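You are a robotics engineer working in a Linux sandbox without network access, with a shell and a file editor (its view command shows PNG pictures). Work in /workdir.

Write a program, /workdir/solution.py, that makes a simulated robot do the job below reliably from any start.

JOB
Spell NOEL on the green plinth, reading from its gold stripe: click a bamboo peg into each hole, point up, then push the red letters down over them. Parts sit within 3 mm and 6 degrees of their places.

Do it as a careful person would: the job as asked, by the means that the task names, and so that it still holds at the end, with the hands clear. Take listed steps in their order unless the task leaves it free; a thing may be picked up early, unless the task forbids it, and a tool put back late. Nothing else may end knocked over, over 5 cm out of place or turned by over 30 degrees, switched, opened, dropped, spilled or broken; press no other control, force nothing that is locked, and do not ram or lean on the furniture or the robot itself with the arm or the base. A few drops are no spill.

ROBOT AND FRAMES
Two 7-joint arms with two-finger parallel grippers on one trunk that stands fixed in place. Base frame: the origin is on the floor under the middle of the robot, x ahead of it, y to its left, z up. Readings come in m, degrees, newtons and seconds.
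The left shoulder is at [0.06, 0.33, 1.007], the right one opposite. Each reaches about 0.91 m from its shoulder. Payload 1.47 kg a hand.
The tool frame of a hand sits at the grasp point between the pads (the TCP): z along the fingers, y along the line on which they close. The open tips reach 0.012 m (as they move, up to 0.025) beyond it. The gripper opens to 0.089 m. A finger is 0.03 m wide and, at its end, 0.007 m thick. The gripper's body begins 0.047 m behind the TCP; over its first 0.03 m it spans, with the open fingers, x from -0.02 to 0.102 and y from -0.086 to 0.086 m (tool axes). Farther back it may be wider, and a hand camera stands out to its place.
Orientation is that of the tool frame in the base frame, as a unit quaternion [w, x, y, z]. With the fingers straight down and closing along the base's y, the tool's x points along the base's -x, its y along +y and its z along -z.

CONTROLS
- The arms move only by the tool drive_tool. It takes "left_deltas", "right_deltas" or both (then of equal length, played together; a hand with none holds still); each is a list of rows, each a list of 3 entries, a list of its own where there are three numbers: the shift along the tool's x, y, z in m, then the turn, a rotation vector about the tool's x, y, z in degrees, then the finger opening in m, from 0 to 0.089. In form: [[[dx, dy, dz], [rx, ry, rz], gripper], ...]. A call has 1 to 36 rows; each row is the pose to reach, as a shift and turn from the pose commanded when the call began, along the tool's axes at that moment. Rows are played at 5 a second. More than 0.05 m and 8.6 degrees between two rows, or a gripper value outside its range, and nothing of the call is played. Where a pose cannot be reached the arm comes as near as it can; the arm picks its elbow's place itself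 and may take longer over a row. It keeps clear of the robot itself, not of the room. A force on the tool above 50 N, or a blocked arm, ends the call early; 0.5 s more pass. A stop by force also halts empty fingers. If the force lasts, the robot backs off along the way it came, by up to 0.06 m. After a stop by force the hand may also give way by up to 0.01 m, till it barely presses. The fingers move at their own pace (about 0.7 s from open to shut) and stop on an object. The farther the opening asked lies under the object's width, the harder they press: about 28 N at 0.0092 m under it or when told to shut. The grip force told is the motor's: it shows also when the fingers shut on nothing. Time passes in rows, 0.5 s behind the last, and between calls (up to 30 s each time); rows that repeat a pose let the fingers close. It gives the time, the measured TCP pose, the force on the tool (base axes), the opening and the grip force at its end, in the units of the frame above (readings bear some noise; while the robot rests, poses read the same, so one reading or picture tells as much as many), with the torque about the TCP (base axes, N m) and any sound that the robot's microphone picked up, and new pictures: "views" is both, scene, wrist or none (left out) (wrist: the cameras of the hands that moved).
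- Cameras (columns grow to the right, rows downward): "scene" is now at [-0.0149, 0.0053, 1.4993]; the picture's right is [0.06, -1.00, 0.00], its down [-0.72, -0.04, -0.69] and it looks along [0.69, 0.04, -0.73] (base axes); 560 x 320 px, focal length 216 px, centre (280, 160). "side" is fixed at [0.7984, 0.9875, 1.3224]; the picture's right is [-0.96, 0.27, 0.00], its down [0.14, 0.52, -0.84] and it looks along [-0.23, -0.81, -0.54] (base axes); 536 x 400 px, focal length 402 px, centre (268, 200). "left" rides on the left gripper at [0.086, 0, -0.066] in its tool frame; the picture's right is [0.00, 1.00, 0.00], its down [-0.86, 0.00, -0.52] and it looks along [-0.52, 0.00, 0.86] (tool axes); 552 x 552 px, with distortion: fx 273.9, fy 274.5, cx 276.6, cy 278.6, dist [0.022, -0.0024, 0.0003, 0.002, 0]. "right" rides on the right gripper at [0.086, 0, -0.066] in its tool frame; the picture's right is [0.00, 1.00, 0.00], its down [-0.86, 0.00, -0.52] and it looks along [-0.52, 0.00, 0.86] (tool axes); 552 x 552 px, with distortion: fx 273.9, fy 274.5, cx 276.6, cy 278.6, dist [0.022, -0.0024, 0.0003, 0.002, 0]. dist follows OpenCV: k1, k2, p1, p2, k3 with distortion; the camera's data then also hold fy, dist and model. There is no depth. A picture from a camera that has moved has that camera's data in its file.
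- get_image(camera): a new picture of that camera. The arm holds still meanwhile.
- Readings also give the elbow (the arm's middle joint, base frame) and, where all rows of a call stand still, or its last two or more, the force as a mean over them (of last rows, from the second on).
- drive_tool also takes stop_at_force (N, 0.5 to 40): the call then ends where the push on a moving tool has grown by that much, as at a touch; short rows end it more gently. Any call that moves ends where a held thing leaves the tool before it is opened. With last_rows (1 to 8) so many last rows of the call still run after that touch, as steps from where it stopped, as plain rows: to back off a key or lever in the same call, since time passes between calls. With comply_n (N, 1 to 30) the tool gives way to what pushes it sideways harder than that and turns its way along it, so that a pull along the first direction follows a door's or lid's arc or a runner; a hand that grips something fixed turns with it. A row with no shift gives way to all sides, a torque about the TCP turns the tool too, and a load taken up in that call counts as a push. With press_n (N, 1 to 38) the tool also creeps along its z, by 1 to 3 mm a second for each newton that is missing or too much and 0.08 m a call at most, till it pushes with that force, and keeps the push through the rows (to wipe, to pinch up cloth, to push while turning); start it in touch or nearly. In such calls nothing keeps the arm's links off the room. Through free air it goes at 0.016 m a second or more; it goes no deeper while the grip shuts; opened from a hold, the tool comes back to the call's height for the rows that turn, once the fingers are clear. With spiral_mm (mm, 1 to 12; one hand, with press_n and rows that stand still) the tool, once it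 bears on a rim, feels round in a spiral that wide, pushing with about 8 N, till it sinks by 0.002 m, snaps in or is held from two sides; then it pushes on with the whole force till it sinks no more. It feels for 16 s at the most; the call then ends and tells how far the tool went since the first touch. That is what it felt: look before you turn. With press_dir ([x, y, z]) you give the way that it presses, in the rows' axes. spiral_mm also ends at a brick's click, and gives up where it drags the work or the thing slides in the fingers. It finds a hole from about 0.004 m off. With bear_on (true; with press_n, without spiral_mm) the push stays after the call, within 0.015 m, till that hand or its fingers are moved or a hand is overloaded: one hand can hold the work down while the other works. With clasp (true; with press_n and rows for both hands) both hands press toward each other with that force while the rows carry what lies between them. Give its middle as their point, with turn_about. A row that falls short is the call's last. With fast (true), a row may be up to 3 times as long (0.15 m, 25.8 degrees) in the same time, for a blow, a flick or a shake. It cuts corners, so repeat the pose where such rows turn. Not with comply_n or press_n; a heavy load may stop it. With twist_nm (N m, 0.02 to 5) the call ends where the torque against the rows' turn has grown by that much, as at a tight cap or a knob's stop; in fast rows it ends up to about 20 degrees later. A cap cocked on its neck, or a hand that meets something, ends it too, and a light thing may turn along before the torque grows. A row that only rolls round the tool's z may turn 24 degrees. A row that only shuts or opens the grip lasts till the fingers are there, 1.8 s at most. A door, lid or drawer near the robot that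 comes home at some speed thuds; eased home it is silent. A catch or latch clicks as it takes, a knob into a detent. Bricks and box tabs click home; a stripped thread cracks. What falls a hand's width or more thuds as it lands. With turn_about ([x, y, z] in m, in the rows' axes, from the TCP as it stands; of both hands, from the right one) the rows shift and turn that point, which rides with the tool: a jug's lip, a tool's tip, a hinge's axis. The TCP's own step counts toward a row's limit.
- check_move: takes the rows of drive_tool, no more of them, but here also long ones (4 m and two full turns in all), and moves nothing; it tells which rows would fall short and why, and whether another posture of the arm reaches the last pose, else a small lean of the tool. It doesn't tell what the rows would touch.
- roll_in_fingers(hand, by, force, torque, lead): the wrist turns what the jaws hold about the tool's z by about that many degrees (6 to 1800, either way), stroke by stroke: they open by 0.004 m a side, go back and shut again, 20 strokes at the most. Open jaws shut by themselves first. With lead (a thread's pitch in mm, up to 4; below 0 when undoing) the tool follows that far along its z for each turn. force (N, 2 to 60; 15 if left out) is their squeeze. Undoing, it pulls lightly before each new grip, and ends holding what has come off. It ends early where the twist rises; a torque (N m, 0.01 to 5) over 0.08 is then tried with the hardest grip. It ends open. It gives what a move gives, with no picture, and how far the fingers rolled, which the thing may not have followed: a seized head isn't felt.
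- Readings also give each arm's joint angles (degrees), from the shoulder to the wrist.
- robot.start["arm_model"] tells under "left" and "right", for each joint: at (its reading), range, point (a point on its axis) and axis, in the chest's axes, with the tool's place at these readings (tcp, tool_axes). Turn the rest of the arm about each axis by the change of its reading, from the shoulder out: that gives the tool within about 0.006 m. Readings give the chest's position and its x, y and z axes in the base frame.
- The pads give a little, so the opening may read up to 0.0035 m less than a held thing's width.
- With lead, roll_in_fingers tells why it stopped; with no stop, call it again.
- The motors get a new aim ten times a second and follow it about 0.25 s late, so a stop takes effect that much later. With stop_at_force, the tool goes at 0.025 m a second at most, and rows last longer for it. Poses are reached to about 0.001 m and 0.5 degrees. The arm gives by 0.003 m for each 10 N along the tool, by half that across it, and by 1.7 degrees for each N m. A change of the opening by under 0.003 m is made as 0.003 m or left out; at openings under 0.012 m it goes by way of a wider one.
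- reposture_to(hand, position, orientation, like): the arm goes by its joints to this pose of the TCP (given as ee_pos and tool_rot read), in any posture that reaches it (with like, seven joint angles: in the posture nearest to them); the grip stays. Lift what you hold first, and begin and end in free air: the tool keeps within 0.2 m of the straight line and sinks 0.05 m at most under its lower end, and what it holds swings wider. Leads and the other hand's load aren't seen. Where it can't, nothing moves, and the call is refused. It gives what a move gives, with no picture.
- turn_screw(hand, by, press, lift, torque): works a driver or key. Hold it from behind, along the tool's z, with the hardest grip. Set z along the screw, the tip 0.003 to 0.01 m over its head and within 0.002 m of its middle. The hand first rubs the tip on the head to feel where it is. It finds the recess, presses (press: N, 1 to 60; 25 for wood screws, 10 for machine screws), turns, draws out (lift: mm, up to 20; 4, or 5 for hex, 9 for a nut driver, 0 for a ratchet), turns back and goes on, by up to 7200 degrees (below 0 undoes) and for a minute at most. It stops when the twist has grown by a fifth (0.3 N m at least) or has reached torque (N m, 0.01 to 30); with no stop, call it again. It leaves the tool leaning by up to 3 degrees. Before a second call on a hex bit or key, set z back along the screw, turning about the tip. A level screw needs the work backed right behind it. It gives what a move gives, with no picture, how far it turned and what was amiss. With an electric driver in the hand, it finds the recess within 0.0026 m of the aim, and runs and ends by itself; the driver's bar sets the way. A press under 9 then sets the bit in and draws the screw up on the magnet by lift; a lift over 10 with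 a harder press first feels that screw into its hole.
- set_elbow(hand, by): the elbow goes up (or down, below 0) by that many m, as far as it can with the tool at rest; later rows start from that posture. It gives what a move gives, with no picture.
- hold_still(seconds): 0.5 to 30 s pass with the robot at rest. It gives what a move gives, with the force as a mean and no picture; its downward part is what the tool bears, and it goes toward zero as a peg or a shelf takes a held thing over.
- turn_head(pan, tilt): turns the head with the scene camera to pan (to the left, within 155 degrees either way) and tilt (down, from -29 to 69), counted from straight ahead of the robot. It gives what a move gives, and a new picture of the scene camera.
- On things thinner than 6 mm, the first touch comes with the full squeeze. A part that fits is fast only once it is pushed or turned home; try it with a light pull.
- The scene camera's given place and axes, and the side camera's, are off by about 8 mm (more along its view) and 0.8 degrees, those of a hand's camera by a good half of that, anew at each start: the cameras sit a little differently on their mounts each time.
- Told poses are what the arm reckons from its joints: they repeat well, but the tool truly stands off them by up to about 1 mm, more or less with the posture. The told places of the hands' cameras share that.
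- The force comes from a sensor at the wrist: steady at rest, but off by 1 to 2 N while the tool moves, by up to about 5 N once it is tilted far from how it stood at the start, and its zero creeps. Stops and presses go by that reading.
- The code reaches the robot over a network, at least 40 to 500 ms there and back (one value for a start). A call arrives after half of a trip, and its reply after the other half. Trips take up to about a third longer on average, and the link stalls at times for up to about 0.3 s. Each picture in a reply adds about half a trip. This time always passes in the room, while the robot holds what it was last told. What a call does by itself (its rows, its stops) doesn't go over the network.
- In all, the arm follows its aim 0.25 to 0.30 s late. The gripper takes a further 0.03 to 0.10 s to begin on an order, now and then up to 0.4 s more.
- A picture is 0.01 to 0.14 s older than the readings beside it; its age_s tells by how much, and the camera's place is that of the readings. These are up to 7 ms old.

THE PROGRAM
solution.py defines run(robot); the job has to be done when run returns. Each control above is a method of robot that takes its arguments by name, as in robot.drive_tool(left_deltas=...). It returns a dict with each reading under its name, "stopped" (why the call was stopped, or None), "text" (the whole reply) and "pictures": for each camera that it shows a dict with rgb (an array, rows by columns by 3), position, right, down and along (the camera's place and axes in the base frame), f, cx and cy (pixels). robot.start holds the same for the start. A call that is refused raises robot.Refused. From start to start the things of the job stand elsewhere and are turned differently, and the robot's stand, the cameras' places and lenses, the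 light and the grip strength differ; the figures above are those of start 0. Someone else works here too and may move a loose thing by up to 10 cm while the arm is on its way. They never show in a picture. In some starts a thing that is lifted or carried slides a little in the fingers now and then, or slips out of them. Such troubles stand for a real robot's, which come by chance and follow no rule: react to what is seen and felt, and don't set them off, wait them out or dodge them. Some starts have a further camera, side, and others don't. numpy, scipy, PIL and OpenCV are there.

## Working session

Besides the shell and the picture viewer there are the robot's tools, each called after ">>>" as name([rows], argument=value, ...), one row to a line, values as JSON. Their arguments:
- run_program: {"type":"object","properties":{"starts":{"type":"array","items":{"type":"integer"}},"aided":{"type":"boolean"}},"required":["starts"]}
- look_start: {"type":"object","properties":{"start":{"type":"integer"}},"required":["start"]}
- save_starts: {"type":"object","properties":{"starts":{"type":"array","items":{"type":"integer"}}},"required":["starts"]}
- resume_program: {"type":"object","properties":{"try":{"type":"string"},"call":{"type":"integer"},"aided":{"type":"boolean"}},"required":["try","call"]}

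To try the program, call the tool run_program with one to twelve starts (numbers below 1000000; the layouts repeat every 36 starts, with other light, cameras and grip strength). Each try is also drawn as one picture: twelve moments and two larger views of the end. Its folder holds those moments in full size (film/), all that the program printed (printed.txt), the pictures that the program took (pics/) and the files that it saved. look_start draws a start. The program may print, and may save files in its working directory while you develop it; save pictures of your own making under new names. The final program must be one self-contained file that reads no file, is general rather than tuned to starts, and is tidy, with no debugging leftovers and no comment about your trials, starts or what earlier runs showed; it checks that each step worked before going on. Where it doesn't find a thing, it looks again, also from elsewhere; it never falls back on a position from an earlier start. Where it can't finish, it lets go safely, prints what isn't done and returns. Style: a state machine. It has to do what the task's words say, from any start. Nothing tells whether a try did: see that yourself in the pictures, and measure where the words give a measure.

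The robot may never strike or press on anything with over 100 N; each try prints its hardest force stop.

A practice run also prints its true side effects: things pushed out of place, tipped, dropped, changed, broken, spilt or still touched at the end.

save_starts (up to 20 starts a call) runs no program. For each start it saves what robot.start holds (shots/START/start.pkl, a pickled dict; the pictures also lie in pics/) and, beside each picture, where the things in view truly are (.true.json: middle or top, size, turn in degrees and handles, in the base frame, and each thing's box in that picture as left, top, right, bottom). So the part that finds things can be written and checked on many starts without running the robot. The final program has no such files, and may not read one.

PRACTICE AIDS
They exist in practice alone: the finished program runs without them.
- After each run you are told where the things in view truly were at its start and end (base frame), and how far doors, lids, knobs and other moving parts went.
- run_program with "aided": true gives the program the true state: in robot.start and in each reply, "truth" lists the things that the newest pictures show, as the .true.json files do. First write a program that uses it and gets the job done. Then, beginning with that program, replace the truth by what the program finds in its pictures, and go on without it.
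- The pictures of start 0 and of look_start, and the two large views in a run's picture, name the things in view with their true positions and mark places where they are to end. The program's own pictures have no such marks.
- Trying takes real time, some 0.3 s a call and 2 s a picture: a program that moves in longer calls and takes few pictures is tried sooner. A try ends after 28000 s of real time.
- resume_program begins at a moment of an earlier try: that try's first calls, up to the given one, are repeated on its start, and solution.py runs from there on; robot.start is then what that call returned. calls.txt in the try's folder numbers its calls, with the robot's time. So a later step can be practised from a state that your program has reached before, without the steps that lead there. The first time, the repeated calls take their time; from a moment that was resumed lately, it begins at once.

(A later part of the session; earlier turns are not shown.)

```bash
cd /workdir && cat src/e_solids.py src/f_things.py
```

```text
# ---------------------------------------------------------------------------- fitting solids to pictures

def silhouette(view, things):
    """Mask of things, each a pair of a solid (with convex pieces) and a pose, which may squash it."""
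    mask = np.zeros(view.shape, np.uint8)
    for solid, frame in things:
        for piece in solid.pieces:
            corners = apply(frame, piece)
            if view.depths(corners).min() > 0.01:
                hull = cv2.convexHull(np.rint(view.project(corners) * 16).astype(np.int32))
                cv2.fillConvexPoly(mask, hull, 1, shift=4)
    return mask


def outline(view, solid, frame):
    """Points along the outlines of a solid's pieces, and the outward normals in the picture."""
    points, normals = [np.zeros((0, 3))], [np.zeros((0, 2))]
    for piece in solid.pieces:
        corners = apply(frame, piece)
        if view.depths(corners).min() > 0.01:
            pixels = view.project(corners)
            first = cv2.convexHull(pixels.astype(np.float32), returnPoints=False)[:, 0]
            second = np.roll(first, -1)
            edges = corners[second] - corners[first]
            counts = np.ceil(np.linalg.norm(edges, axis=1) / (5 * solid.grain)).astype(int)
            edge = np.repeat(np.arange(len(counts)), counts)
            share = (np.arange(len(edge)) - (np.cumsum(counts) - counts)[edge] + 0.5) / counts[edge]
            points.append(corners[first][edge] + share[:, None] * edges[edge])
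            normals.append(unit((pixels[second] - pixels[first])[edge, ::-1] * [1, -1]))
    return np.vstack(points), np.vstack(normals)


def stiffness(lengths, angles, axes=np.eye(3)):
    """For a pose that may give by these lengths along, and these angles about, three axes."""
    basis = np.kron(np.eye(2), axes)
    return basis @ np.diag(np.r_[lengths, np.radians(angles)] ** -2.0) @ basis.T


FAST = stiffness((0.05 * MM,) * 3, (0.05,) * 3)
UPRIGHT = stiffness((2 * MM, 2 * MM, 6 * MM), (0.5,) * 3)
AT_REST = stiffness((0.02, 0.02, 0.5 * MM), (0.3, 0.3, 20))
ANYHOW = stiffness((0.02, 0.02, 0.02), (20, 20, 20))


class Evidence:
    """What some views show of one colour, apart from what other known things explain."""

    def __init__(self, views, colour, others=()):
        self.views, self.images = views, []
        for view in views:
            image = getattr(view, colour)
            self.images.append(np.where(grown(silhouette(view, others), 2), np.minimum(image, 0), image))

    def compare(self, solid, frame):
        """Areas over all views: the silhouette on the colour, off it, and the colour right beside it."""
        totals = np.zeros(3)
        for view, image in zip(self.views, self.images):
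            mask = silhouette(view, [(solid, frame)])
            left, top, width, height = cv2.boundingRect(mask)
            if width:
                scale = view.scale_at(frame[:3, 3])
                near, far = (min(round(size * solid.grain * scale + 1), 40) for size in (1, 5))
                window = np.s_[max(top - far, 0):top + height + far, max(left - far, 0):left + width + far]
                mask, part = mask[window], image[window]
                inner, beside = cv2.erode(mask, disc(near)), grown(mask, far) & ~grown(mask, near)
                totals += np.array([(part.clip(0) * mask).sum(), -(part.clip(None, 0) * inner).sum(),
                                    (part.clip(0) * beside).sum()]) / max(scale, 700) ** 2
        return totals

    def gain(self, solid, frame):
        return self.compare(solid, frame) @ [1, -2, -1]

    def misfit(self, solid, frame):
        """The share of the silhouettes that is wrong; None if too little of them is in sight."""
        on, off, beside = self.compare(solid, frame)
        return (off + beside) / (on + off) if on + off > solid.least_area else None

    def fits(self, solid, frame, tolerance):
        misfit = self.misfit(solid, frame)
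        return misfit is not None and misfit < tolerance

    def edge_equations(self, solid, frame, reach):
        """How far the silhouettes' edges are from the colour's edges, and how a move changes that."""
        slopes, gaps = [], []
        for view, image in zip(self.views, self.images):
            points, normals = outline(view, solid, frame)
            pixels, scales, rows = view.project(points), view.scale_at(points), np.arange(len(points))
            steps = np.linspace(-1, 1, 25) * np.maximum(reach * scales, 3)[:, None]
            profiles = sample(image, pixels[:, None] + steps[..., None] * normals[:, None])
            last = np.cumsum(profiles - 0.3 * np.linspace(-1, 1, 25), axis=1).argmax(1).clip(0, 23)
            inside, outside = profiles[rows, last], profiles[rows, last + 1]
            across = steps[rows, last] + np.clip(inside / (inside - outside + 1e-6), -1, 2) * steps[:, 13]
            edge = pixels + across[:, None] * normals
            own = silhouette(view, [(solid, frame)]).astype(np.float32)
            good = ((sample(own, pixels + 2 * normals) < 0.3) & (sample(image, edge - 2 * normals) > 0.5)
                    & (sample(image, edge + 2 * normals) < -0.1))
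            ahead = -((pixels - view.centre) * normals).sum(1, keepdims=True) / view.focal[0]
            pushes = np.hstack([normals, ahead]) @ view.camera[:3, :3].T
            weights = good / np.hypot(0.7 / scales, solid.grain / 2) / 3
            slopes.append(np.hstack([pushes, np.cross(points - frame[:3, 3], pushes)]) * weights[:, None])
            gaps.append(across / scales * weights)
        return np.vstack(slopes), np.concatenate(gaps)

    def refine(self, solid, frame, hold, reaches=(9, 7, 5, 3, 2)):
        """Move a pose until its silhouettes fit; a stiffness holds it to where it began."""
        moved = np.zeros(6)
        for reach in reaches:
            slopes, gaps = self.edge_equations(solid, frame, reach * solid.grain)
            step = np.zeros(6)
            for _ in range(3):
                trust = slopes.T / (1 + ((gaps - slopes @ step) / (0.22 * reach)) ** 2)
                step = np.linalg.solve(trust @ slopes + hold, trust @ gaps - hold @ moved)
            moved += step
            frame = pose(frame[:3, 3] + step[:3], nudge(step)[:3, :3] @ frame[:3, :3])
        return frame

    def best(self, solid, guesses, hold):
        """The best of several refined guesses."""
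        fits = [self.refine(solid, guess, hold, (9, 9, 7, 5, 3, 2)) for guess in guesses]
        return max(fits, key=lambda frame: self.gain(solid, frame))

    def carve(self, points, slack):
        """Indices of the points that no view shows off the colour, and how many show them on it."""
        kept, votes = np.arange(len(points)), np.zeros(len(points))
        for view, image in zip(self.views, self.images):
            seen = view.sample(cv2.dilate(image, disc(slack)), points[kept])
            kept, votes = kept[seen > -0.5], (votes + (seen > 0.5))[seen > -0.5]
        return kept, votes


# ---------------------------------------------------------------------------- the letters

LETTER_SIZE = np.array([0.07, 0.03, 0.11])
RESTS = [np.eye(3), rot(X, 180), rot(X, 90), rot(X, -90), rot(Y, 90), rot(Y, -90)]


class Shape:
    """A letter: convex outlines in millimetres, drawn out to the letter's thickness."""

    grain, least_area, tolerance = 1.5 * MM, 4e-4, 0.08
    foot = -Z * LETTER_SIZE[2] / 2

    def __init__(self, name, outlines, holes, place, look_alikes):
        self.name, self.holes = name, holes
        self.seat = pose([place * MM, 0, LETTER_SIZE[2] / 2])
        self.look_alikes = pose(rotation=[np.eye(3), *look_alikes])
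        self.pieces = [np.array([[x, y, z] for y in (-15, 15) for x, z in corners]) * MM for corners in outlines]
        grid = np.moveaxis(np.mgrid[-35:36:2.5, -15:16:2.5, -55:56:2.5], 0, 3)
        face = [[any(cv2.pointPolygonTest(np.float32(corners), (x, z), True) > -1.3 for corners in outlines)
                 for x, _, z in column] for column in grid[:, 0]]
        inside = np.pad(np.broadcast_to(np.array(face)[:, None], grid.shape[:3]), 1)
        depth = ndimage.distance_transform_cdt(inside)[1:-1, 1:-1, 1:-1]
        self.surface = grid[depth == 1] * MM
        self.sparse = grid[::2, ::3, ::2][depth[::2, ::3, ::2] == 1] * MM
        self.core = grid[2::4, 2::4, 2::5][depth[2::4, 2::4, 2::5] > 1] * MM

    def alike(self, first, second, distance, angle):
        """Whether two poses give the same silhouettes, within a distance and an angle."""
        distances, angles = apart(first, second @ self.look_alikes)
        return distances[0] < distance and angles.min() < angle

    def distinct(self, turns, angle):
        """The orientations that differ from each other by more than an angle."""
        kept = np.zeros((0, 3, 3))
        for turn in turns:
            traces = np.einsum('aij,bij->ab', kept, turn @ self.look_alikes[:, :3, :3])
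            if not (traces > 1 + 2 * math.cos(math.radians(angle))).any():
                kept = np.concatenate([kept, [turn]])
        return kept

    def resting_turns(self):
        return self.distinct([rot(Z, yaw) @ rest for rest in RESTS for yaw in range(0, 360, 15)], 5)

    def all_turns(self):
        return self.distinct(Rotation.random(5000, random_state=0).as_matrix(), 18)


def bar(left, right, low, high):
    return [(left, low), (right, low), (right, high), (left, high)]


O_SIDE = [(11, -55), (18, -54.2), (23.5, -51.9), (28.3, -48.3), (31.9, -43.5), (34.2, -38), (35, -32),
          (35, 32), (34.2, 38), (31.9, 43.5), (28.3, 48.3), (23.5, 51.9), (18, 54.2), (11, 55)]
N_STROKE = [(-35, 55), (-35, 50), (13, -55), (35, -55), (35, -50), (-13, 55)]
LETTERS = [
    Shape('N', [bar(-35, -15, -55, 55), bar(15, 35, -55, 55), N_STROKE], (0, 1), -123, [rot(Y, 180)]),
    Shape('O', [O_SIDE, [(-x, z) for x, z in O_SIDE], bar(-12, 12, 31, 55), bar(-12, 12, -55, -31)],
          (2,), -41, [rot(Y, 180), rot(Z, 180), rot(X, 180)]),
    Shape('E', [bar(-35, -11, -55, 55), bar(-35, 35, -55, -31), bar(-35, 27, -11, 11), bar(-35, 35, 31, 55)],
          (3, 4), 41, [rot(X, 180)]),
    Shape('L', [bar(-35, -11, -55, 55), bar(-35, 35, -55, -31)], (5, 6), 123, []),
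]


class RedSpace:
    """The cells of a box over the table that look red from all sides."""

    CELL, RIM = 0.006, 14

    def __init__(self, evidence, low, high):
        self.corner = np.array(low) - self.CELL * self.RIM
        size = np.ceil((np.array(high) - low) / self.CELL).astype(int)
        cells = np.argwhere(np.ones(size, bool)) + self.RIM
        kept, votes = evidence.carve(self.corner + cells * self.CELL, 2)
        self.scores = np.full(size + 2 * self.RIM, -1.5, np.float32)
        self.scores[tuple(cells[kept].T)] = np.where(votes >= 2, 1, -0.2)
        near = ndimage.maximum_filter(ndimage.binary_erosion(self.scores > 0), 7)
        self.middles = cells[near[tuple(cells.T)]]

    def guesses(self, shape, turns, levels=None):
        """Poses of a letter that fill the red cells best, a few for each place."""
        found, scores_at = [], self.scores.ravel()
        strides = np.array(self.scores.strides) // self.scores.itemsize
        cells = self.middles[self.middles.sum(1) % 2 == 0 if levels else (self.middles % 2 == 0).all(1)]
        cells = cells[::len(cells) // (60000 if levels else 6000) + 1]
        for turn in turns:
            middles, heights = cells, self.corner[2] + cells[:, 2] * self.CELL
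            if levels:
                wanted = np.array(levels) + np.abs(turn[2]) @ LETTER_SIZE / 2
                nearest = wanted[np.abs(heights[:, None] - wanted).argmin(1)]
                level = np.abs(heights - nearest) < self.CELL / 2
                middles, heights = cells[level], nearest[level]
            bases, offsets = middles @ strides, np.rint(shape.core @ turn.T / self.CELL).astype(int) @ strides
            likely = np.flatnonzero(scores_at[bases[:, None] + offsets[::7]].mean(1) > 0.1)
            scores = scores_at[bases[likely, None] + offsets].mean(1)
            while len(likely) and scores.max() > 0.3:
                tied = likely[scores > scores.max() - 0.02]
                tied = tied[np.abs(middles[tied] - middles[tied[0]]).max(1) <= 6]
                best = tied[np.abs(middles[tied] - middles[tied].mean(0)).sum(1).argmin()]
                place = [*(self.corner + middles[best] * self.CELL)[:2], heights[best]]
                found.append((scores.max(), pose(place, turn)))
                elsewhere = np.abs(middles[likely] - middles[best]).max(1) > 6
                likely, scores = likely[elsewhere], scores[elsewhere]
        kept = []
        for _, frame in sorted(found, key=lambda guess: -guess[0])[:500]:
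            rivals = [other for other in kept if np.linalg.norm(other[:3, 3] - frame[:3, 3]) < 0.045]
            if len(rivals) < 6 and len(kept) < 24 and not any(shape.alike(frame, other, 0.02, 35) for other in rivals):
                kept.append(frame)
        return kept


def find_letters(views, shapes, others, low, high, top):
    """Poses of those letters that the views show beyond doubt within a box, and doubtful ones.

    Letters are sought at rest on the table, the board or the plinth first, then in any pose.
    """
    sure, doubtful = {}, {}
    for tumbled in (False, True):
        known = [*others, *sure.items()]
        evidence = Evidence(views, 'red', known)
        space, fits = RedSpace(evidence, low, high), []
        for shape in shapes:
            if shape not in sure:
                guesses = space.guesses(shape, shape.resting_turns, [top + TABLE, top + BOARD, top])
                fits += [(shape, evidence.refine(shape, frame, AT_REST), 1.0) for frame in guesses]
                if tumbled:
                    fits += [(shape, evidence.refine(shape, frame, ANYHOW, (9, 9, 7, 7, 5, 3, 2)), 0.98)
                             for frame in space.guesses(shape, shape.all_turns) + guesses[:6]]
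        chosen, leads = {}, {}
        while fits:
            evidence = Evidence(views, 'red', [*known, *chosen.items()])
            gains = np.array([favour * evidence.gain(shape, frame) for shape, frame, favour in fits])
            if gains.max() < 1e-3:
                break
            shape, frame, _ = fits[gains.argmax()]
            rivals = [gain for gain, (other, rival, _) in zip(gains, fits) if apart(frame, rival)[0] < 0.05
                      and not (other is shape and shape.alike(frame, rival, 0.012, 20))]
            chosen[shape], leads[shape] = frame, 1 - max(rivals, default=0) / gains.max()
            fits = [fit for fit, gain in zip(fits, gains) if fit[0] is not shape and gain > 1e-3]
        doubtful = {}
        for shape, frame in chosen.items():
            evidence = Evidence(views, 'red', [*known, *(pair for pair in chosen.items() if pair[0] is not shape)])
            clear = evidence.fits(shape, frame, 0.06 if tumbled else 0.025) and leads[shape] > 0.025
            (sure if clear else doubtful)[shape] = frame
        if len(sure) == len(shapes):
            break
    return sure, doubtful


def hole_contrast(view, shape, frame, others):
    """How plainly the lower end of a letter at this pose shows holes; None if it isn't seen well."""
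    sight = view.camera[:3, 3] - apply(frame, -Z * LETTER_SIZE[2] / 2)
    if -unit(sight) @ frame[:3, 2] < 0.5 or np.linalg.norm(sight) > 0.33:
        return None
    screen = silhouette(view, [pair for pair in others if view.depths(pair[1][:3, 3]) < view.depths(frame[:3, 3])])
    colour = cv2.GaussianBlur(view.rgb[..., 0] - view.rgb[..., 1], (0, 0), 0.7)
    patch, dips = level_grid(np.arange(-8, 9), np.arange(-10, 11), -52) * MM, []
    for hole in shape.holes:
        points = apply(frame, patch + X * (HOLES[hole, 0] - shape.seat[0, 3]))
        if view.sees(points).all() and (view.sample(view.red, points) > 0).mean() > 0.6 \
                and not view.sample(screen, points).any():
            shades = view.sample(colour, points)
            dips.append((1 - shades / ndimage.grey_closing(shades, 13).clip(5))[4:-4, 5:-5].max())
    return np.mean(dips) if dips else None


# ---------------------------------------------------------------------------- the pegs

PEG_LENGTH, PEG_RADIUS, HOLE_DEPTH, RACK_SHOWING = 0.038, 0.004, 0.018, 0.026
RACK_HOLES = np.array([[x * MM, -0.12, -0.012] for x in range(-120, 121, 40)])
PEG_TURNS = [pose(rotation=rot(Z, heading)) for heading in range(0, 360, 15)]
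POINT = ((0, 0.7 * MM), (5.5 * MM, PEG_RADIUS))        # the radii of a peg's ends, going inward
FOOT = ((0, 3.3 * MM), (MM, PEG_RADIUS))


class Peg:
    """A peg; its frame has its origin at the point, and z away from the foot."""

    name, grain, least_area, foot = 'peg', 0.6 * MM, 4e-5, -Z * PEG_LENGTH

    def __init__(self, frame, rim=None, hole=None):
        self.frame, self.hole, self.clicked = frame, hole, False
        self.home = False                       # whether it is pressed in as far as it goes
        self.rim = rim                          # the level of the rack or plinth that it stands in

    @property
    def tolerance(self):
        return 0.45 if self.rim is None else 0.8

    @property
    def showing(self):
        return PEG_LENGTH if self.rim is None else np.clip(self.frame[2, 3] - self.rim, 0.01, PEG_LENGTH)

    @property
    def pieces(self):
        ring = np.array([rot(Z, angle) @ X for angle in range(0, 360, 36)])
        return [np.vstack([ring * radius - Z * depth for depth, radius in (*POINT, (self.showing, PEG_RADIUS))])]

    @property
    def surface(self):
        return skin(block((-3, 3), (-3, 3), (-self.showing / MM, 0)), 0.002)

    sparse = surface

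    @property
    def standing(self):
        return slant_of(self.frame[:3, 2]) < 25


PATTERN_STEP = 0.2 * MM
ALONG, ACROSS = np.mgrid[-30:31, -32:33] * PATTERN_STEP


def best_match(view, image, origin, axes, pattern, reach):
    """Slide a pattern over a plane through an origin: the point where it fits best, and how well."""
    middle = np.array(pattern.shape) // 2
    rows, columns = middle + np.rint(np.array(reach) / PATTERN_STEP).astype(int)
    grid = origin + PATTERN_STEP * np.moveaxis(np.mgrid[-rows:rows + 1, -columns:columns + 1], 0, 2) @ axes
    scores = cv2.matchTemplate(view.sample(image, grid), cv2.GaussianBlur(np.float32(pattern), (0, 0), 2),
                               cv2.TM_CCOEFF_NORMED)
    return grid[tuple(middle + np.unravel_index(scores.argmax(), scores.shape))], scores.max()


def locate_hole(view, near):
    """The middle of an open hole of the plinth, and how well it shows."""
    green = view.rgb[..., 1]
    usual = np.median(view.sample(green, near + level_grid(*[np.arange(-12, 13) * MM] * 2, 0.0)))
    return best_match(view, np.minimum(green, 0.8 * usual), near, np.array([X, Y]),
                      np.hypot(ALONG, ACROSS) > 4.4 * MM, (0.008, 0.008))


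def locate_end(view, end, inward, outline, reach):
    """A peg's end of some outline, sought across the line of sight, and how well it shows."""
    sight = unit(end - view.camera[:3, 3])
    across = unit(np.cross(sight, inward))
    along = np.cross(sight, across)
    depths = np.arange(0, 0.02, PATTERN_STEP)
    radii = np.hypot((ALONG[..., None] - depths * (along @ inward)) / max(abs(sight @ inward), 0.1), ACROSS[..., None])
    image = np.clip(view.yellow - view.carrier.board_yellow, 0.03, 0.2)
    return best_match(view, image, end, np.array([along, across]),
                      (radii < np.interp(depths, *zip(*outline))).any(-1), (reach, 3 * MM))


def peg_at(middle, axis):
    """The pose of a peg with this middle and this direction from its foot to its point; lying, its x points down."""
    level = unit(np.cross(Z, axis)) if axis[2] < 0.999 else Y
    return pose(middle + axis * PEG_LENGTH / 2, np.c_[np.cross(level, axis), level, axis])


def rests(frame, plinth):
    """Whether a peg at this pose bears on the table or the kit, without reaching into them."""
    line = apply(inverse(plinth) @ frame, np.linspace(0.1, 0.9, 9)[:, None] * Peg.foot)
    return 0 < (line[:, 2] - kit_levels(line)).min() < 2.2 * PEG_RADIUS


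def yellow_lumps(evidence, plinth):
    """The middles and long axes of lumps on the table that look like bamboo from all sides."""
    grid = np.moveaxis(np.mgrid[-0.65:0.65:0.003, -0.25:0.3:0.003, TABLE + 0.003:0.04:0.003], 0, 3).astype(np.float32)
    heights = grid[..., 2] - kit_levels(grid[:, :, :1])
    free = np.flatnonzero((heights > 2 * MM) & (heights < PEG_LENGTH + 4 * MM))
    kept, votes = evidence.carve(apply(plinth, grid.reshape(-1, 3)[free]), 1)
    solid = np.zeros(grid.shape[:3], bool)
    solid.ravel()[free[kept[votes >= 2]]] = True
    labels, _ = ndimage.label(solid)
    for label, window in enumerate(ndimage.find_objects(labels), 1):
        inside = labels[window] == label
        points = apply(plinth, grid[window][inside])
        if 15 < len(points) < 600 and heights[window][inside].min() < 0.009:
            yield points.mean(0), np.linalg.svd(points - points.mean(0), full_matrices=False)[2][0]


def find_pegs(views, known, plinth, leniency):
    """Pegs at rest that the views show, apart from the known ones, and places that are in doubt.

    With a leniency that grows from 0 to 1, less clear a sight of a peg will do.
    """
    evidence = Evidence(views, 'bamboo', [(peg, peg.frame) for peg in known])
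    found, doubtful = [], []
    for middle, axis in yellow_lumps(evidence, plinth):
        ground = middle * [1, 1, 0] + Z * (plinth[2, 3] + kit_levels(apply(inverse(plinth), middle)))
        peg, level = Peg(None), unit(axis * [1, 1, 0])
        fits = [(evidence.best(peg, [peg_at(place, axis)], hold), favour) for place, axis, hold, favour in (
            (ground + Z * PEG_RADIUS, level, AT_REST, 1.0), (ground + Z * PEG_LENGTH / 2, Z, AT_REST, 1.0),
            (middle, axis * np.sign(axis[2]), ANYHOW, 0.93))]
        peg.frame = max(fits, key=lambda fit: fit[1] * evidence.gain(peg, fit[0]) * rests(fit[0], plinth))[0]
        lead = 1 if peg.standing else sum(point_lead(view, peg) for view in views)
        if lead < 0:
            peg.frame = evidence.refine(peg, peg_at(apply(peg.frame, peg.foot / 2), -peg.frame[:3, 2]), AT_REST)
        misfit = evidence.misfit(peg, peg.frame)
        if misfit is not None and misfit < 0.4 and rests(peg.frame, plinth):
            clear = misfit < 0.08 + 0.22 * leniency and abs(lead) > 0.08 - 0.075 * leniency
            (found if clear else doubtful).append((misfit, peg))
    found, doubtful = (sorted(pairs, key=lambda pair: pair[0]) for pairs in (found, doubtful))
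    return [peg for _, peg in found], [apply(peg.frame, peg.foot / 2) for _, peg in doubtful]


def point_lead(view, peg):
    """How much better a peg's ends fit as they are than changed round, if a view shows them near and from the side."""
    ends, axis = apply(peg.frame, [0 * Z, peg.foot]), peg.frame[:3, 2]
    sight = ends.mean(0) - view.camera[:3, 3]
    if np.linalg.norm(sight) > 0.25 or abs(unit(sight) @ axis) > 0.75 or not view.sees(ends).all():
        return 0.0
    scores = np.array([[locate_end(view, end, inward, outline, 5 * MM)[1] for outline in (POINT, FOOT)]
                       for end, inward in zip(ends, (-axis, axis))])
    return ((scores.max(1) > 0.8) * (scores @ [1, -1])) @ [1, -1]
```

```bash
cd /workdir && cat src/d_plinth.py src/g_room.py src/h_plans.py
```

```text
# ---------------------------------------------------------------------------- the plinth

BOARD, TABLE = -0.024, -0.036          # their levels, from the plinth's top
USUAL_TOP = 0.776                      # where the search for the plinth's top begins
HOLES = np.array([[x * MM, 0, 0] for x in (-148, -98, -41, 21, 53, 101, 142)])


def spot_plinth(views):
    """A rough pose of the plinth: a green bar of its size on a wooden ground."""
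    cell = 0.005
    grid = level_grid(np.arange(0.3, 1.1, cell), np.arange(-0.7, 0.7, cell), USUAL_TOP)
    green, wood = (np.max([view.sample(getattr(view, colour), grid) for view in views], 0)
                   for colour in ('green', 'wood'))
    unseen = ~np.any([view.sees(grid) for view in views], 0)
    offsets = level_grid(*[np.arange(-45, 46) * cell] * 2, 0.0)
    best, found = 0.1, None
    for yaw in range(-180, 0, 6):
        along, across = np.abs(offsets @ rot(Z, yaw))[..., :2].transpose(2, 0, 1)
        bar = (along < 0.175) & (across < 0.026)
        ground = (along < 0.21) & (across < 0.075) & ~((along < 0.185) & (across < 0.04))
        score = (cv2.filter2D(np.maximum(green, 0.2 * unseen), -1, bar / bar.sum())
                 - cv2.filter2D(1.5 * green + 1 - np.maximum(wood, 0.7 * unseen), -1, ground / ground.sum()))
        if score.max() > best:
            best, found = score.max(), pose(grid.reshape(-1, 3)[score.argmax()], rot(Z, yaw))
    return found


def dark_spots(view):
    """Middles of the round dark spots on green, in pixels."""
    green = view.rgb[..., 1]
    ground = cv2.morphologyEx(green, cv2.MORPH_CLOSE, np.ones((31, 31), np.uint8))
    count, labels, boxes, middles = cv2.connectedComponentsWithStats((green < 0.6 * ground).astype(np.uint8))
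    spots = []
    for label in range(1, count):
        left, top, width, height, area = boxes[label]
        if area < 8 or max(width, height) > 30 or area < 0.5 * width * height or min(left, top) < 5:
            continue
        window = np.s_[top - 5:top + height + 5, left - 5:left + width + 5]
        spot = (labels[window] == label).astype(np.uint8)
        ring = cv2.dilate(spot, disc(4)) > cv2.dilate(spot, disc(2))
        if view.green[window][ring].mean() > 0.85 and not view.hidden[window][spot > 0].any():
            spots.append(middles[label])
    return np.array(spots).reshape(-1, 2)


def match_holes(view, near):
    """Lay the row of holes over a view's dark spots, with the gold stripe in front of it.

    Gives the numbers of the holes seen, their pixels and the plinth's pose, or None.
    """
    pixels = dark_spots(view)
    spots = view.on_level(pixels, near[2, 3])
    close = np.linalg.norm(spots - near[:3, 3], axis=1) < 0.3
    pixels, spots = pixels[close], spots[close]
    best, match = 3.0, None
    for a, b in itertools.permutations(spots, 2):
        for i, j in itertools.combinations(range(len(HOLES)), 2):
            stretch = np.linalg.norm(b - a) / (HOLES[j, 0] - HOLES[i, 0])
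            if j - i < 2 or abs(stretch - 1) > 0.15:
                continue
            middle = a - unit(b - a) * stretch * HOLES[i, 0]
            gaps = np.linalg.norm(middle + HOLES[:, None, :1] * stretch * unit(b - a) - spots, axis=2)
            hit = gaps.min(1) < 4 * MM
            score = (1 - gaps.min(1)[hit] / 0.01).sum() - 4 * abs(stretch - 1) \
                - 5 * np.linalg.norm(middle - near[:3, 3])
            if score > best:
                camera = view.camera[:3, 3]
                plinth = pose(camera + (middle - camera) / stretch, rot(Z, heading_of(b - a)))
                front, back = (view.sample(view.yellow, apply(plinth, HOLES + side * Y)) for side in (-0.025, 0.025))
                if (front - back).mean() > 0.1:
                    best, match = score, (np.flatnonzero(hit), pixels[gaps.argmin(1)[hit]], plinth)
    return match


def calibrate(sightings, plinth, arms):
    """Fit the plinth's pose and the mounts of the hand cameras to sightings of the holes.

    Each picture may also have been taken a little off the pose that its arm reckoned.
    """
    spread = np.r_[np.tile([0.004, 0.004, 0.008, 0.007, 0.007, 0.007], len(arms)),
                   np.tile([0.0005] * 3 + [0.001] * 3, len(sightings))]

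    def unpack(values):
        errors = [nudge(six) for six in values[4:].reshape(-1, 6)]
        return plinth @ nudge([*values[:3], 0, 0, values[3]]), dict(zip(arms, errors)), errors[len(arms):]

    def misses(values):
        frame, mounts, strays = unpack(values)
        gaps = [view.project(apply(frame, HOLES[numbers]), view.told @ mounts[view.carrier] @ stray) - pixels
                for (view, numbers, pixels), stray in zip(sightings, strays)]
        return np.r_[np.vstack(gaps).ravel() / 0.25, values[4:] / spread]

    fit = least_squares(misses, np.zeros(4 + len(spread)), x_scale=0.005)
    fit = least_squares(misses, fit.x, x_scale=0.005, loss='soft_l1', f_scale=3, max_nfev=8)
    frame, mounts, _ = unpack(fit.x)
    board = apply(frame, level_grid(np.arange(-0.3, 0.3, 0.01), np.array([-0.16, -0.08, -0.06]), BOARD))
    for arm in arms:
        arm.mount_error = mounts[arm]
        arm.board_yellow, arm.board_warmth = np.median(np.vstack(
            [view.sample(np.dstack([view.yellow, view.warmth]), board)[view.sample(view.wood, board) > 0.9]
             for view, _, _ in sightings if view.carrier is arm]), 0)
    for view, _, _ in sightings:
        view.recalibrated()
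    return frame, 0.25 * np.median(np.abs(fit.fun[:-len(spread)]))


# ---------------------------------------------------------------------------- room to move

class Relief:
    """The height of whatever stands at each place of the table."""

    CELL, CORNER, SHAPE = 0.002, np.array([0.0, -0.9]), (600, 900)

    def __init__(self, heights):
        self.heights = np.array(np.broadcast_to(heights, self.SHAPE), np.float32)
        self.widened = {}

    def cells(self, points):
        index = np.clip(((points[..., :2] - self.CORNER) / self.CELL).astype(int), 0, np.array(self.SHAPE) - 1)
        return index[..., 0], index[..., 1]

    def plus(self, clouds):
        """This relief with things added, each given by points on its surface."""
        result = Relief(self.heights)
        for points in clouds:
            np.maximum.at(result.heights, self.cells(points), points[:, 2])
        return result

    def under(self, points, berth):
        """The greatest height within a berth around each point."""
        if berth not in self.widened:
            self.widened[berth] = cv2.dilate(self.heights, disc(round(berth / self.CELL)))
        return self.widened[berth][self.cells(points)]

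    def headroom(self, frames, points, berth):
        """For each of the frames, how high a body riding with it stays over everything."""
        placed = apply(frames, points)
        return (placed[..., 2] - self.under(placed, berth)).min(-1)


KIT = [((-370, 370), (-180, 60), BOARD), ((-140, 140), (-135, -105), -0.012),       # board, rack,
       ((-157, -110), (-43, 43), -0.015), ((110, 157), (-43, 43), -0.015),          # the blocks beside
       ((-187, 187), (-18, 18), -0.015), ((-175, 175), (-30, 30), 0.0)]             # the plinth, plinth


def kit_levels(points):
    """The level of the table or the kit under points, all in the plinth's frame."""
    x, y, levels = points[..., 0] / MM, points[..., 1] / MM, TABLE
    for (left, right), (near, far), level in KIT:
        levels = np.where((left < x) & (x < right) & (near < y) & (y < far), level, levels)
    return levels


def kit_relief(plinth):
    middles = [corner + (np.arange(size) + 0.5) * Relief.CELL for corner, size in zip(Relief.CORNER, Relief.SHAPE)]
    return Relief(plinth[2, 3] + kit_levels(apply(inverse(plinth), level_grid(*middles, 0.0))))


def find_clutter(views, plinth):
    """Points within the other things that stand on the table around the board."""
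    grid = np.moveaxis(np.mgrid[-0.6:0.6:0.006, -0.18:0.3:0.006, TABLE + 0.006:0.12:0.006], 0, 3)
    columns = apply(plinth, grid[kit_levels(grid[:, :, 0]) == TABLE])
    kept, votes = Evidence(views, 'pale').carve(columns.reshape(-1, 3), 0)
    solid = np.zeros(columns.shape[:2], bool)
    solid.ravel()[kept[votes >= 2]] = True
    return columns[solid & (solid.cumsum(1) > 0.6 * np.arange(solid.shape[1]))]


def routes(arm, start, goal, body, relief, margin=0.012):
    """Paths of the tool that keep a body riding with it clear of the relief, the lowest first."""
    if relief.headroom(goal, body, 0.002) < -MM:
        return
    top, ways = max(start[2, 3], goal[2, 3]), [False, True]
    for level in [0, *np.arange(top, top + 0.25, 0.02)]:
        above = [arm.model.within_reach(raised(end, level - end[2, 3]), 0.012) if level > end[2, 3] + MM else end
                 for end in (start, goal)]
        rise = [] if above[0] is start else list(glide(start, above[0]))
        descent = [] if above[1] is goal else list(glide(above[1], goal))
        if descent and relief.headroom(glide(above[1], goal, step=0.008), body, 0.002).min() < -MM:
            continue
        for long_way in list(ways):
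            fine = np.array([above[0], *glide(*above, long_way, step=0.015)])
            if relief.headroom(fine, body, margin).min() >= margin / 2:
                ways.remove(long_way)
                yield np.array(rise + list(glide(*above, long_way, step=0.04)) + descent)
        if not ways:
            return


def gap_between(links, other_links):
    """The least distance between the middle lines of two arms."""
    first, second = (np.concatenate([np.linspace(a, b, 8) for a, b in itertools.pairwise(chain)])
                     for chain in (links, other_links))
    return np.linalg.norm(first[:, None] - second, axis=2).min()


def travel(arm, goal, relief, posture=None):
    """Take an empty hand to a pose; a posture that is given is the one to arrive in."""
    body = hand_points(round(arm.width, 2))
    if posture is None:
        postures = arm.model.postures_for(goal)
        if not len(postures):
            raise Trouble(f'the {arm.side} hand cannot reach that pose')
        posture = postures[0]
    for path in routes(arm, arm.commanded, goal, body, relief):
        trails = arm.model.follow(arm.posture, path)
        if len(trails) and np.abs(trails[0, -1] - posture).max() < 1.2 and len(path) < 30:
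            try:
                return arm.move(path)
            except Trouble:
                break
    aloft = relief.heights.max() + 0.11
    if arm.commanded[2, 3] < aloft - 0.01:
        arm.move_to(arm.model.within_reach(raised(arm.commanded, aloft - arm.commanded[2, 3])))
    above = goal if goal[2, 3] > aloft else arm.model.within_reach(raised(goal, aloft - goal[2, 3]))
    if not arm.reposture(above, posture):
        for tool in (arm.commanded, above):
            neutral = pose(arm.model.shoulder + [0.42, 0, 0.08], pointing(swing_and_twist(tool)[1], 0))
            for easy in arm.model.postures_for(neutral)[:1]:
                arm.reposture(neutral, easy)
        if not arm.reposture(above, posture):
            raise Trouble(f'the {arm.side} arm finds no way')
    if above is not goal:
        arm.move_to(goal)


def viewpoints(arm, target, heading, pitch, distance, roll, relief):
    """Poses from which an arm's camera looks at a target about as wished, the best first."""
    changes = np.array(list(itertools.product(
        (0, -15, 15, -30, 30, -50, 50), (0, 10, 20, 35), (1, 1.2, 1.45, 1.8),
        range(-180, 180, 45) if roll is None else (roll, roll - 35, roll + 35))), float)
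    headings, pitches = heading + changes[:, 0], np.minimum(pitch + changes[:, 1], 90)
    sights = Rotation.from_euler('ZYZ', np.c_[headings, pitches - 90, changes[:, 3]], degrees=True).as_matrix()
    turns = sights @ pointing(0, -CAMERA_AIM)
    tools = pose(target + sights[:, :, 2] * distance * changes[:, 2:3] - turns @ CAMERA_PLACE, turns)
    cost = np.abs(changes[:, 0]) / 30 + changes[:, 1] / 18 + 2.5 * (changes[:, 2] - 1)
    cost += apart(arm.commanded, tools)[1] / 250 if roll is None else np.abs(changes[:, 3] - roll) / 70
    good = (arm.model.spare_reach(tools) > 0.02) & (slant_of(-turns[:, :, 2]) < 66) & (tools[:, 0, 3] > 0.28)
    for index in np.flatnonzero(good)[np.argsort(cost[good])]:
        if relief.headroom(tools[index], hand_points(WIDE_OPEN), 0.02) > 0.02:
            postures = arm.model.postures_for(tools[index])
            if len(postures) and arm.model.strain(postures[:1])[0] < 1.5:
                yield tools[index], postures[0]


# ---------------------------------------------------------------------------- grasps

@dataclass(eq=False)
class Grasp:
    """A way to hold a thing."""

    tool: np.ndarray       # in the thing's frame
    span: float            # the thing's size between the pads
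    width: float           # what is left of it in the grip
    opening: float         # for coming and leaving
    run_up: float          # from where the hand comes, back along the fingers
    cost: float
    seats: bool = True     # whether the thing can be pushed home in it
    sidle: float = 0.0     # how far the open hand then feels its way along the tool's x

    @property
    def body(self):
        """The room that the hand needs to come, shut and leave."""
        return swept_hand(round(self.opening, 3), round(self.width, 3))


@functools.lru_cache(None)
def swept_hand(opening, width):
    return np.vstack([hand_points(width), hand_points(opening), hand_points(opening)[::2] - Z * 0.03])


FOAM_SQUASH = 0.585
PAD_HALF_WIDTH, PAD_LENGTH, PALM = 0.015, 0.042, 0.043


def letter_grasps_from(shape, closing, fingers):
    """The best few grasps of a letter for a direction of closing and of the fingers."""
    turn = np.c_[np.cross(closing, fingers), closing, fingers]
    across, between, deep = (shape.surface @ turn).T
    ahead, options = np.flatnonzero(np.abs(fingers) > 0.01), []
    for aside in np.linspace(-48, 48, 25) * MM:
        corners = (aside + np.array([[-1], [1]]) * PAD_HALF_WIDTH) * turn[ahead, 0] * np.sign(fingers[ahead])
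        inside_far_faces = ((LETTER_SIZE[ahead] / 2 - 4 * MM - corners) / np.abs(fingers[ahead])).min()
        for tip in min(inside_far_faces, deep.min() + PALM + 0.025) - np.array([0, 0.012, 0.024]):
            lane = (np.abs(across - aside) < PAD_HALF_WIDTH + 5 * MM) & (deep < tip + 5 * MM)
            pads = (np.abs(across - aside) < PAD_HALF_WIDTH) & (np.abs(deep - tip + PAD_LENGTH / 2) < PAD_LENGTH / 2)
            if pads.any():
                low, high = between[lane].min(), between[lane].max()
                area = min((between[pads] < low + MM).sum(), (between[pads] > high - MM).sum()) * 2.5 ** 2
                width = FOAM_SQUASH * (high - low)
                tool = pose(turn @ [aside, (low + high) / 2, tip - finger_reach(width)], turn)
                lever = np.hypot(across[pads].mean() - across.mean(), deep[pads].mean() - deep.mean())
                cost = 1.5 * max(0, 1 - area / 800) + lever / 0.1 + 5 * max(0, tip - deep.min() - 0.05)
                if area > 300:
                    options.append(Grasp(tool, high - low, width, min(high - low + 0.022, WIDE_OPEN),
                                         tip - deep.min() + 0.02, cost, seats=closing is Y))
    kept = []
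    for grasp in sorted(options, key=lambda option: option.cost):
        if len(kept) < 3 and all(apart(grasp.tool, other.tool)[0] > 0.02 for other in kept):
            kept.append(grasp)
    return kept


@functools.lru_cache(None)
def letter_grasps(shape):
    """Grasps by the faces and by the sides.  The latter squash the holes out of their places."""
    grasps = [grasp for closing in (Y, X) for angle in range(0, 360, 15)
              for grasp in letter_grasps_from(shape, closing, rot(closing, angle) @ -Z)]
    return grasps + [replace(grasp, tool=grasp.tool @ pose(rotation=rot(Z, 180))) for grasp in grasps]


def peg_grasp(turn, corner, side, cost, seats=False, span=2 * PEG_RADIUS, play=0.016):
    """A grasp with one corner of the pads, or what lies between them, at a place given in millimetres."""
    tool = pose(np.array(corner) * MM - turn @ [side * PAD_HALF_WIDTH, 0, finger_reach(span)], turn)
    return Grasp(tool, span, span, span + play, 0.035, cost, seats)


def finger_presses():
    """The ends of the shut fingers on a peg's point."""
    return [Grasp(pose(rotation=pointing(0, tilt)) @ pose(-Z * finger_reach(0)), 0.0, 0.0, 0.0, 0.02, abs(tilt) / 10)
            for tilt in (0, 8, 16, -8)]


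def letter_presses(shape):
    """The same on a letter's top, as near to its middle as that is flat."""
    top = shape.surface[shape.surface[:, 2] > 0.054]
    spots = [[x, 0, LETTER_SIZE[2] / 2 / MM] for x in (0, -24, 24) if np.abs(top[:, 0] / MM - x).min() < 2]
    return [peg_grasp(pointing(heading, tilt), spot, np.sign(tilt), abs(tilt) / 30 + abs(spot[0]) / 20, span=0, play=0)
            for heading in range(0, 360, 30) for tilt in (0, 15, -15, 30, -30, -45) for spot in spots]


def standing_peg_grasps(depth, seats=True, play=0.016):
    """Grasps from above.  With a positive tilt the hand's camera sees the foot from the side."""
    return [peg_grasp(pointing(0, sign * tilt), (sign * aside, 0, -depth), sign, cost + 1.8 * (sign < 0), seats,
                      play=play)
            for sign in (1, -1) for tilt, aside, cost in ((30, -3, 0.2), (15, -7, 0), (0, -10, 0.6), (42, 0, 0.6))]


@functools.lru_cache(None)
def lying_peg_grasps():
    """Grasps across a peg and, for tight spots, by its ends; the pads reach down to what it lies on."""
    grasps, middle = [], -Z * PEG_LENGTH / 2 / MM
    for spin, tilt in itertools.product((0, 180, 90, -90), (30, 40, 50, 60, 75, 90, 105, 120, 130, 140, 150)):
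        turn, side = rot(X, spin) @ pointing(0, tilt), np.sign(tilt - 90)
        if abs(spin) == 90:
            ways = [(along, 2.0, PEG_LENGTH, 0.009) for along in ((0,) if side else (0, -12, 12))]
        else:
            ways = [(along, abs(along) / 30 + cost, 2 * PEG_RADIUS, play) for play, cost in ((0.016, 0), (0.007, 1))
                    for along in ((-9, -3, 3, 9) if side else (0, -20, 20))]
        grasps += [peg_grasp(turn, middle + rot(X, spin) @ [3.3, 0, along], side, cost, span=span, play=play)
                   for along, cost, span, play in ways]
    return grasps


def wall_grasps(frame, plinth):
    """For a peg that lies against a wall of the kit: upright fingers sidle up to that wall and shut along it."""
    grasps = []
    for heading, side, sidle in itertools.product((0, 90, 180, 270), (1, -1), (3 * MM, 6 * MM)):
        turn = frame[:3, :3].T @ plinth[:3, :3] @ pointing(heading, 0)
        across, between, _ = np.abs(Peg.foot @ turn)
        if across < 0.027:
            aside = side * (across / 2 + 3 * MM - PAD_HALF_WIDTH - sidle)
            tool = pose(Peg.foot / 2 + turn @ [aside, 0, 3.3 * MM - finger_reach(0.02)], turn)
            grasps.append(Grasp(tool, PEG_LENGTH, 2 * PEG_RADIUS, between + 0.014, 0.035, 4.0, False, side * sidle))
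    return grasps


# ---------------------------------------------------------------------------- plans

@dataclass(eq=False)
class Place:
    """A pose of a thing, with the shifts from it by which the thing is brought or taken away."""

    frame: np.ndarray
    way: list
    cost: float = 0.0
    exacting: bool = False     # only for grasps that can push the thing home
    home: bool = False
    hole: int = None           # for a peg, the hole that it goes into


@dataclass(eq=False)
class Move:
    """One arm takes a thing from one place to another."""

    arm: Arm
    grasp: Grasp
    source: Place
    target: Place
    carry: np.ndarray = None
    trail: np.ndarray = None   # the arm's postures on the whole way

    @property
    def pick(self):
        return self.source.frame @ self.grasp.tool

    @property
    def drop(self):
        return self.target.frame @ self.grasp.tool

    @property
    def ready(self):
        return backed(self.pick, self.grasp.run_up)

    @property
    def way_out(self):
        return [pose(shift) @ self.pick for shift in (0 * Z, *self.source.way)]

    @property
    def way_in(self):
        return [pose(shift) @ self.drop for shift in (*self.target.way[::-1], 0 * Z)]

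    @property
    def path(self):
        return [*glide_through([self.ready, *self.way_out]), *self.carry,
                *glide_through([*self.way_in, backed(self.drop, self.grasp.run_up)])]


def glide_through(tools, step=0.03):
    return [row for start, end in itertools.pairwise(tools) for row in glide(start, end, step=step)]


class Planner:
    """Finds the cheapest chain of moves that takes a thing to a goal, by way of resting places.

    Costs begin as rough guesses; only those on the cheapest chain are looked into more closely.
    """

    REGRASP = 2.0

    def __init__(self, arms, solid, grasps, sources, stages, goals, obstacles, clutter, blamed):
        self.arms, self.solid, self.grasps, self.places = arms, solid, grasps, [*sources, *stages, *goals]
        self.sources, self.stages, self.goals = np.split(
            np.arange(len(self.places)), np.cumsum([len(sources), len(stages)]))
        self.obstacles, self.clutter = obstacles, clutter
        self.everything = Relief(np.maximum(obstacles.heights, clutter.heights))
        self.frames = np.array([place.frame for place in self.places])
        self.tools = self.frames[:, None] @ np.array([grasp.tool for grasp in grasps])
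        self.costs = np.array([self.rough_costs(arm, blamed) for arm in arms])
        self.rolls = np.array([arm.model.roll(self.tools) for arm in arms]) / 400
        self.cleared, self.rehearsed, self.holder = set(), {}, None

    def rough_costs(self, arm, blamed):
        """For each place and grasp; poses at which this arm has had trouble cost more."""
        run_ups = pose(-Z * np.array([[grasp.run_up] for grasp in self.grasps]))
        costs = np.maximum(arm.model.effort(self.tools), arm.model.effort(self.tools @ run_ups))
        costs += np.add.outer([place.cost for place in self.places], [grasp.cost / 2 for grasp in self.grasps])
        costs[np.outer([place.exacting for place in self.places], [not g.seats for g in self.grasps])] = np.inf
        for culprit, tool in blamed:
            costs += 1.5 * (culprit is arm) * (np.abs(self.tools - tool) @ [1, 1, 1, 8] < 0.25).all(-1)
        distances, angles = apart(arm.commanded, self.tools[self.sources].reshape(-1, 4, 4))
        costs[self.sources] += (0.6 * distances + angles / 400).reshape(len(self.sources), -1)
        return costs

    def begin_in_hand(self, arm):
        """The thing is in that arm's hand already, in the first of the grasps."""
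        self.holder = arm
        self.costs[:, self.sources] = np.inf
        self.costs[self.arms.index(arm), self.sources, 0] = 0
        self.cleared.update(self.sources)

    def cheapest_chain(self):
        """Its cost, and its moves as the numbers of an arm, two places and a grasp."""
        to_go = np.full(len(self.places), np.inf)
        to_go[self.goals] = 0
        for _ in range(2):
            onward = (self.costs + to_go[:, None]).min(1, keepdims=True)
            to_go[self.stages] = (self.costs[:, self.stages] + onward).min((0, 2), initial=np.inf) + self.REGRASP
        total, chain, here = 0.0, [], self.sources
        while here[0] not in self.goals:
            there = np.flatnonzero(to_go < to_go[here[0]])
            grasps = np.flatnonzero(np.isfinite(self.costs[:, here]).any((0, 1)))
            if not len(grasps):
                return np.inf, []
            costs, rolls = self.costs[..., grasps], self.rolls[..., grasps]
            haul = np.abs(self.frames[here, None] - self.frames[there]).sum(2) @ [0.03, 0.03, 0.03, 0.8]
            steps = costs[:, here, None] + costs[:, None, there] + (haul + to_go[there])[..., None]
            steps += np.abs(rolls[:, here, None] - rolls[:, None, there])
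            if not np.isfinite(steps.min()):
                return np.inf, []
            arm, source, target, grasp = np.unravel_index(steps.argmin(), steps.shape)
            total += steps.min() - to_go[there[target]] + self.REGRASP * bool(chain)
            chain.append((arm, here[source], there[target], grasps[grasp]))
            here = there[target:target + 1]
        return total, chain

    def clear(self, place):
        """Strike out the grasps for which there is no room at a place, and mark the tight ones."""
        self.cleared.add(place)
        for index in np.flatnonzero(np.isfinite(self.costs[:, place]).any(0)):
            points = apply(self.tools[place, index], self.grasps[index].body)
            points = points[points[:, 2] < self.frames[place, 2, 3] + 0.16]
            touching, tight, cluttered = ((points[:, 2] < relief.under(points, berth) + gap).sum()
                                          for relief, berth, gap in ((self.obstacles, 2 * MM, 0.4 * MM),
                                                                     (self.obstacles, 8 * MM, 2.5 * MM),
                                                                     (self.clutter, 4 * MM, 0)))
            self.costs[:, place, index] += np.inf if touching else (tight > 0) + 0.5 * math.sqrt(cluttered)

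    def rehearse(self, arm, source, target, grasp):
        """The move with a route and the postures for it; None if there are none."""
        move = Move(self.arms[arm], self.grasps[grasp], self.places[source], self.places[target])
        model, holding = move.arm.model, self.holder is not None and source in self.sources
        hand = hand_points(round(move.grasp.width, 3))
        body = np.vstack([hand, apply(inverse(move.grasp.tool), self.solid.sparse)])
        for way in (move.way_out[1:], move.way_in[:-1]):
            if len(way) > 1 and self.obstacles.headroom(np.array(glide_through(way, 0.01)), body, 0.004).min() < 0:
                return None
        postures = move.arm.posture if holding else model.postures_for(move.ready)
        postures = postures[np.argsort(model.strain(postures) + np.abs(postures - move.arm.posture).max(1))]
        start, end = move.way_out[-1], move.way_in[0]
        near = apart(start, end)[0] < 3 * MM and apart(start, end)[1] < 3
        for move.carry in [glide(start, end)] if near else routes(move.arm, start, end, body, self.everything):
            skipped = len(glide(move.ready, move.pick)) * holding
            trails = model.follow(postures, move.path[skipped:])
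            if len(trails):
                move.trail = trails[0]
                return move
        return None

    def plan(self):
        """The cost of the cheapest chain that stands a closer look, and its first move."""
        while len(self.rehearsed) < 60:
            cost, chain = self.cheapest_chain()
            if not chain:
                break
            unseen = {place for step in chain for place in step[1:3]} - self.cleared
            for place in unseen:
                self.clear(place)
            if not unseen and all(self.works(step) for step in chain):
                return cost, self.rehearsed[chain[0]]
        return np.inf, None

    def works(self, step):
        """Whether a move stands its rehearsal; if not, its two ends get dearer, and at last are struck out."""
        arm, source, target, grasp = step
        again = step in self.rehearsed
        if not again:
            self.rehearsed[step] = self.rehearse(*step)
        if self.rehearsed[step] is None:
            self.costs[arm, source, grasp] += 0.25
            self.costs[arm, target, grasp] += np.inf if again else 0.5
        return self.rehearsed[step] is not None
```

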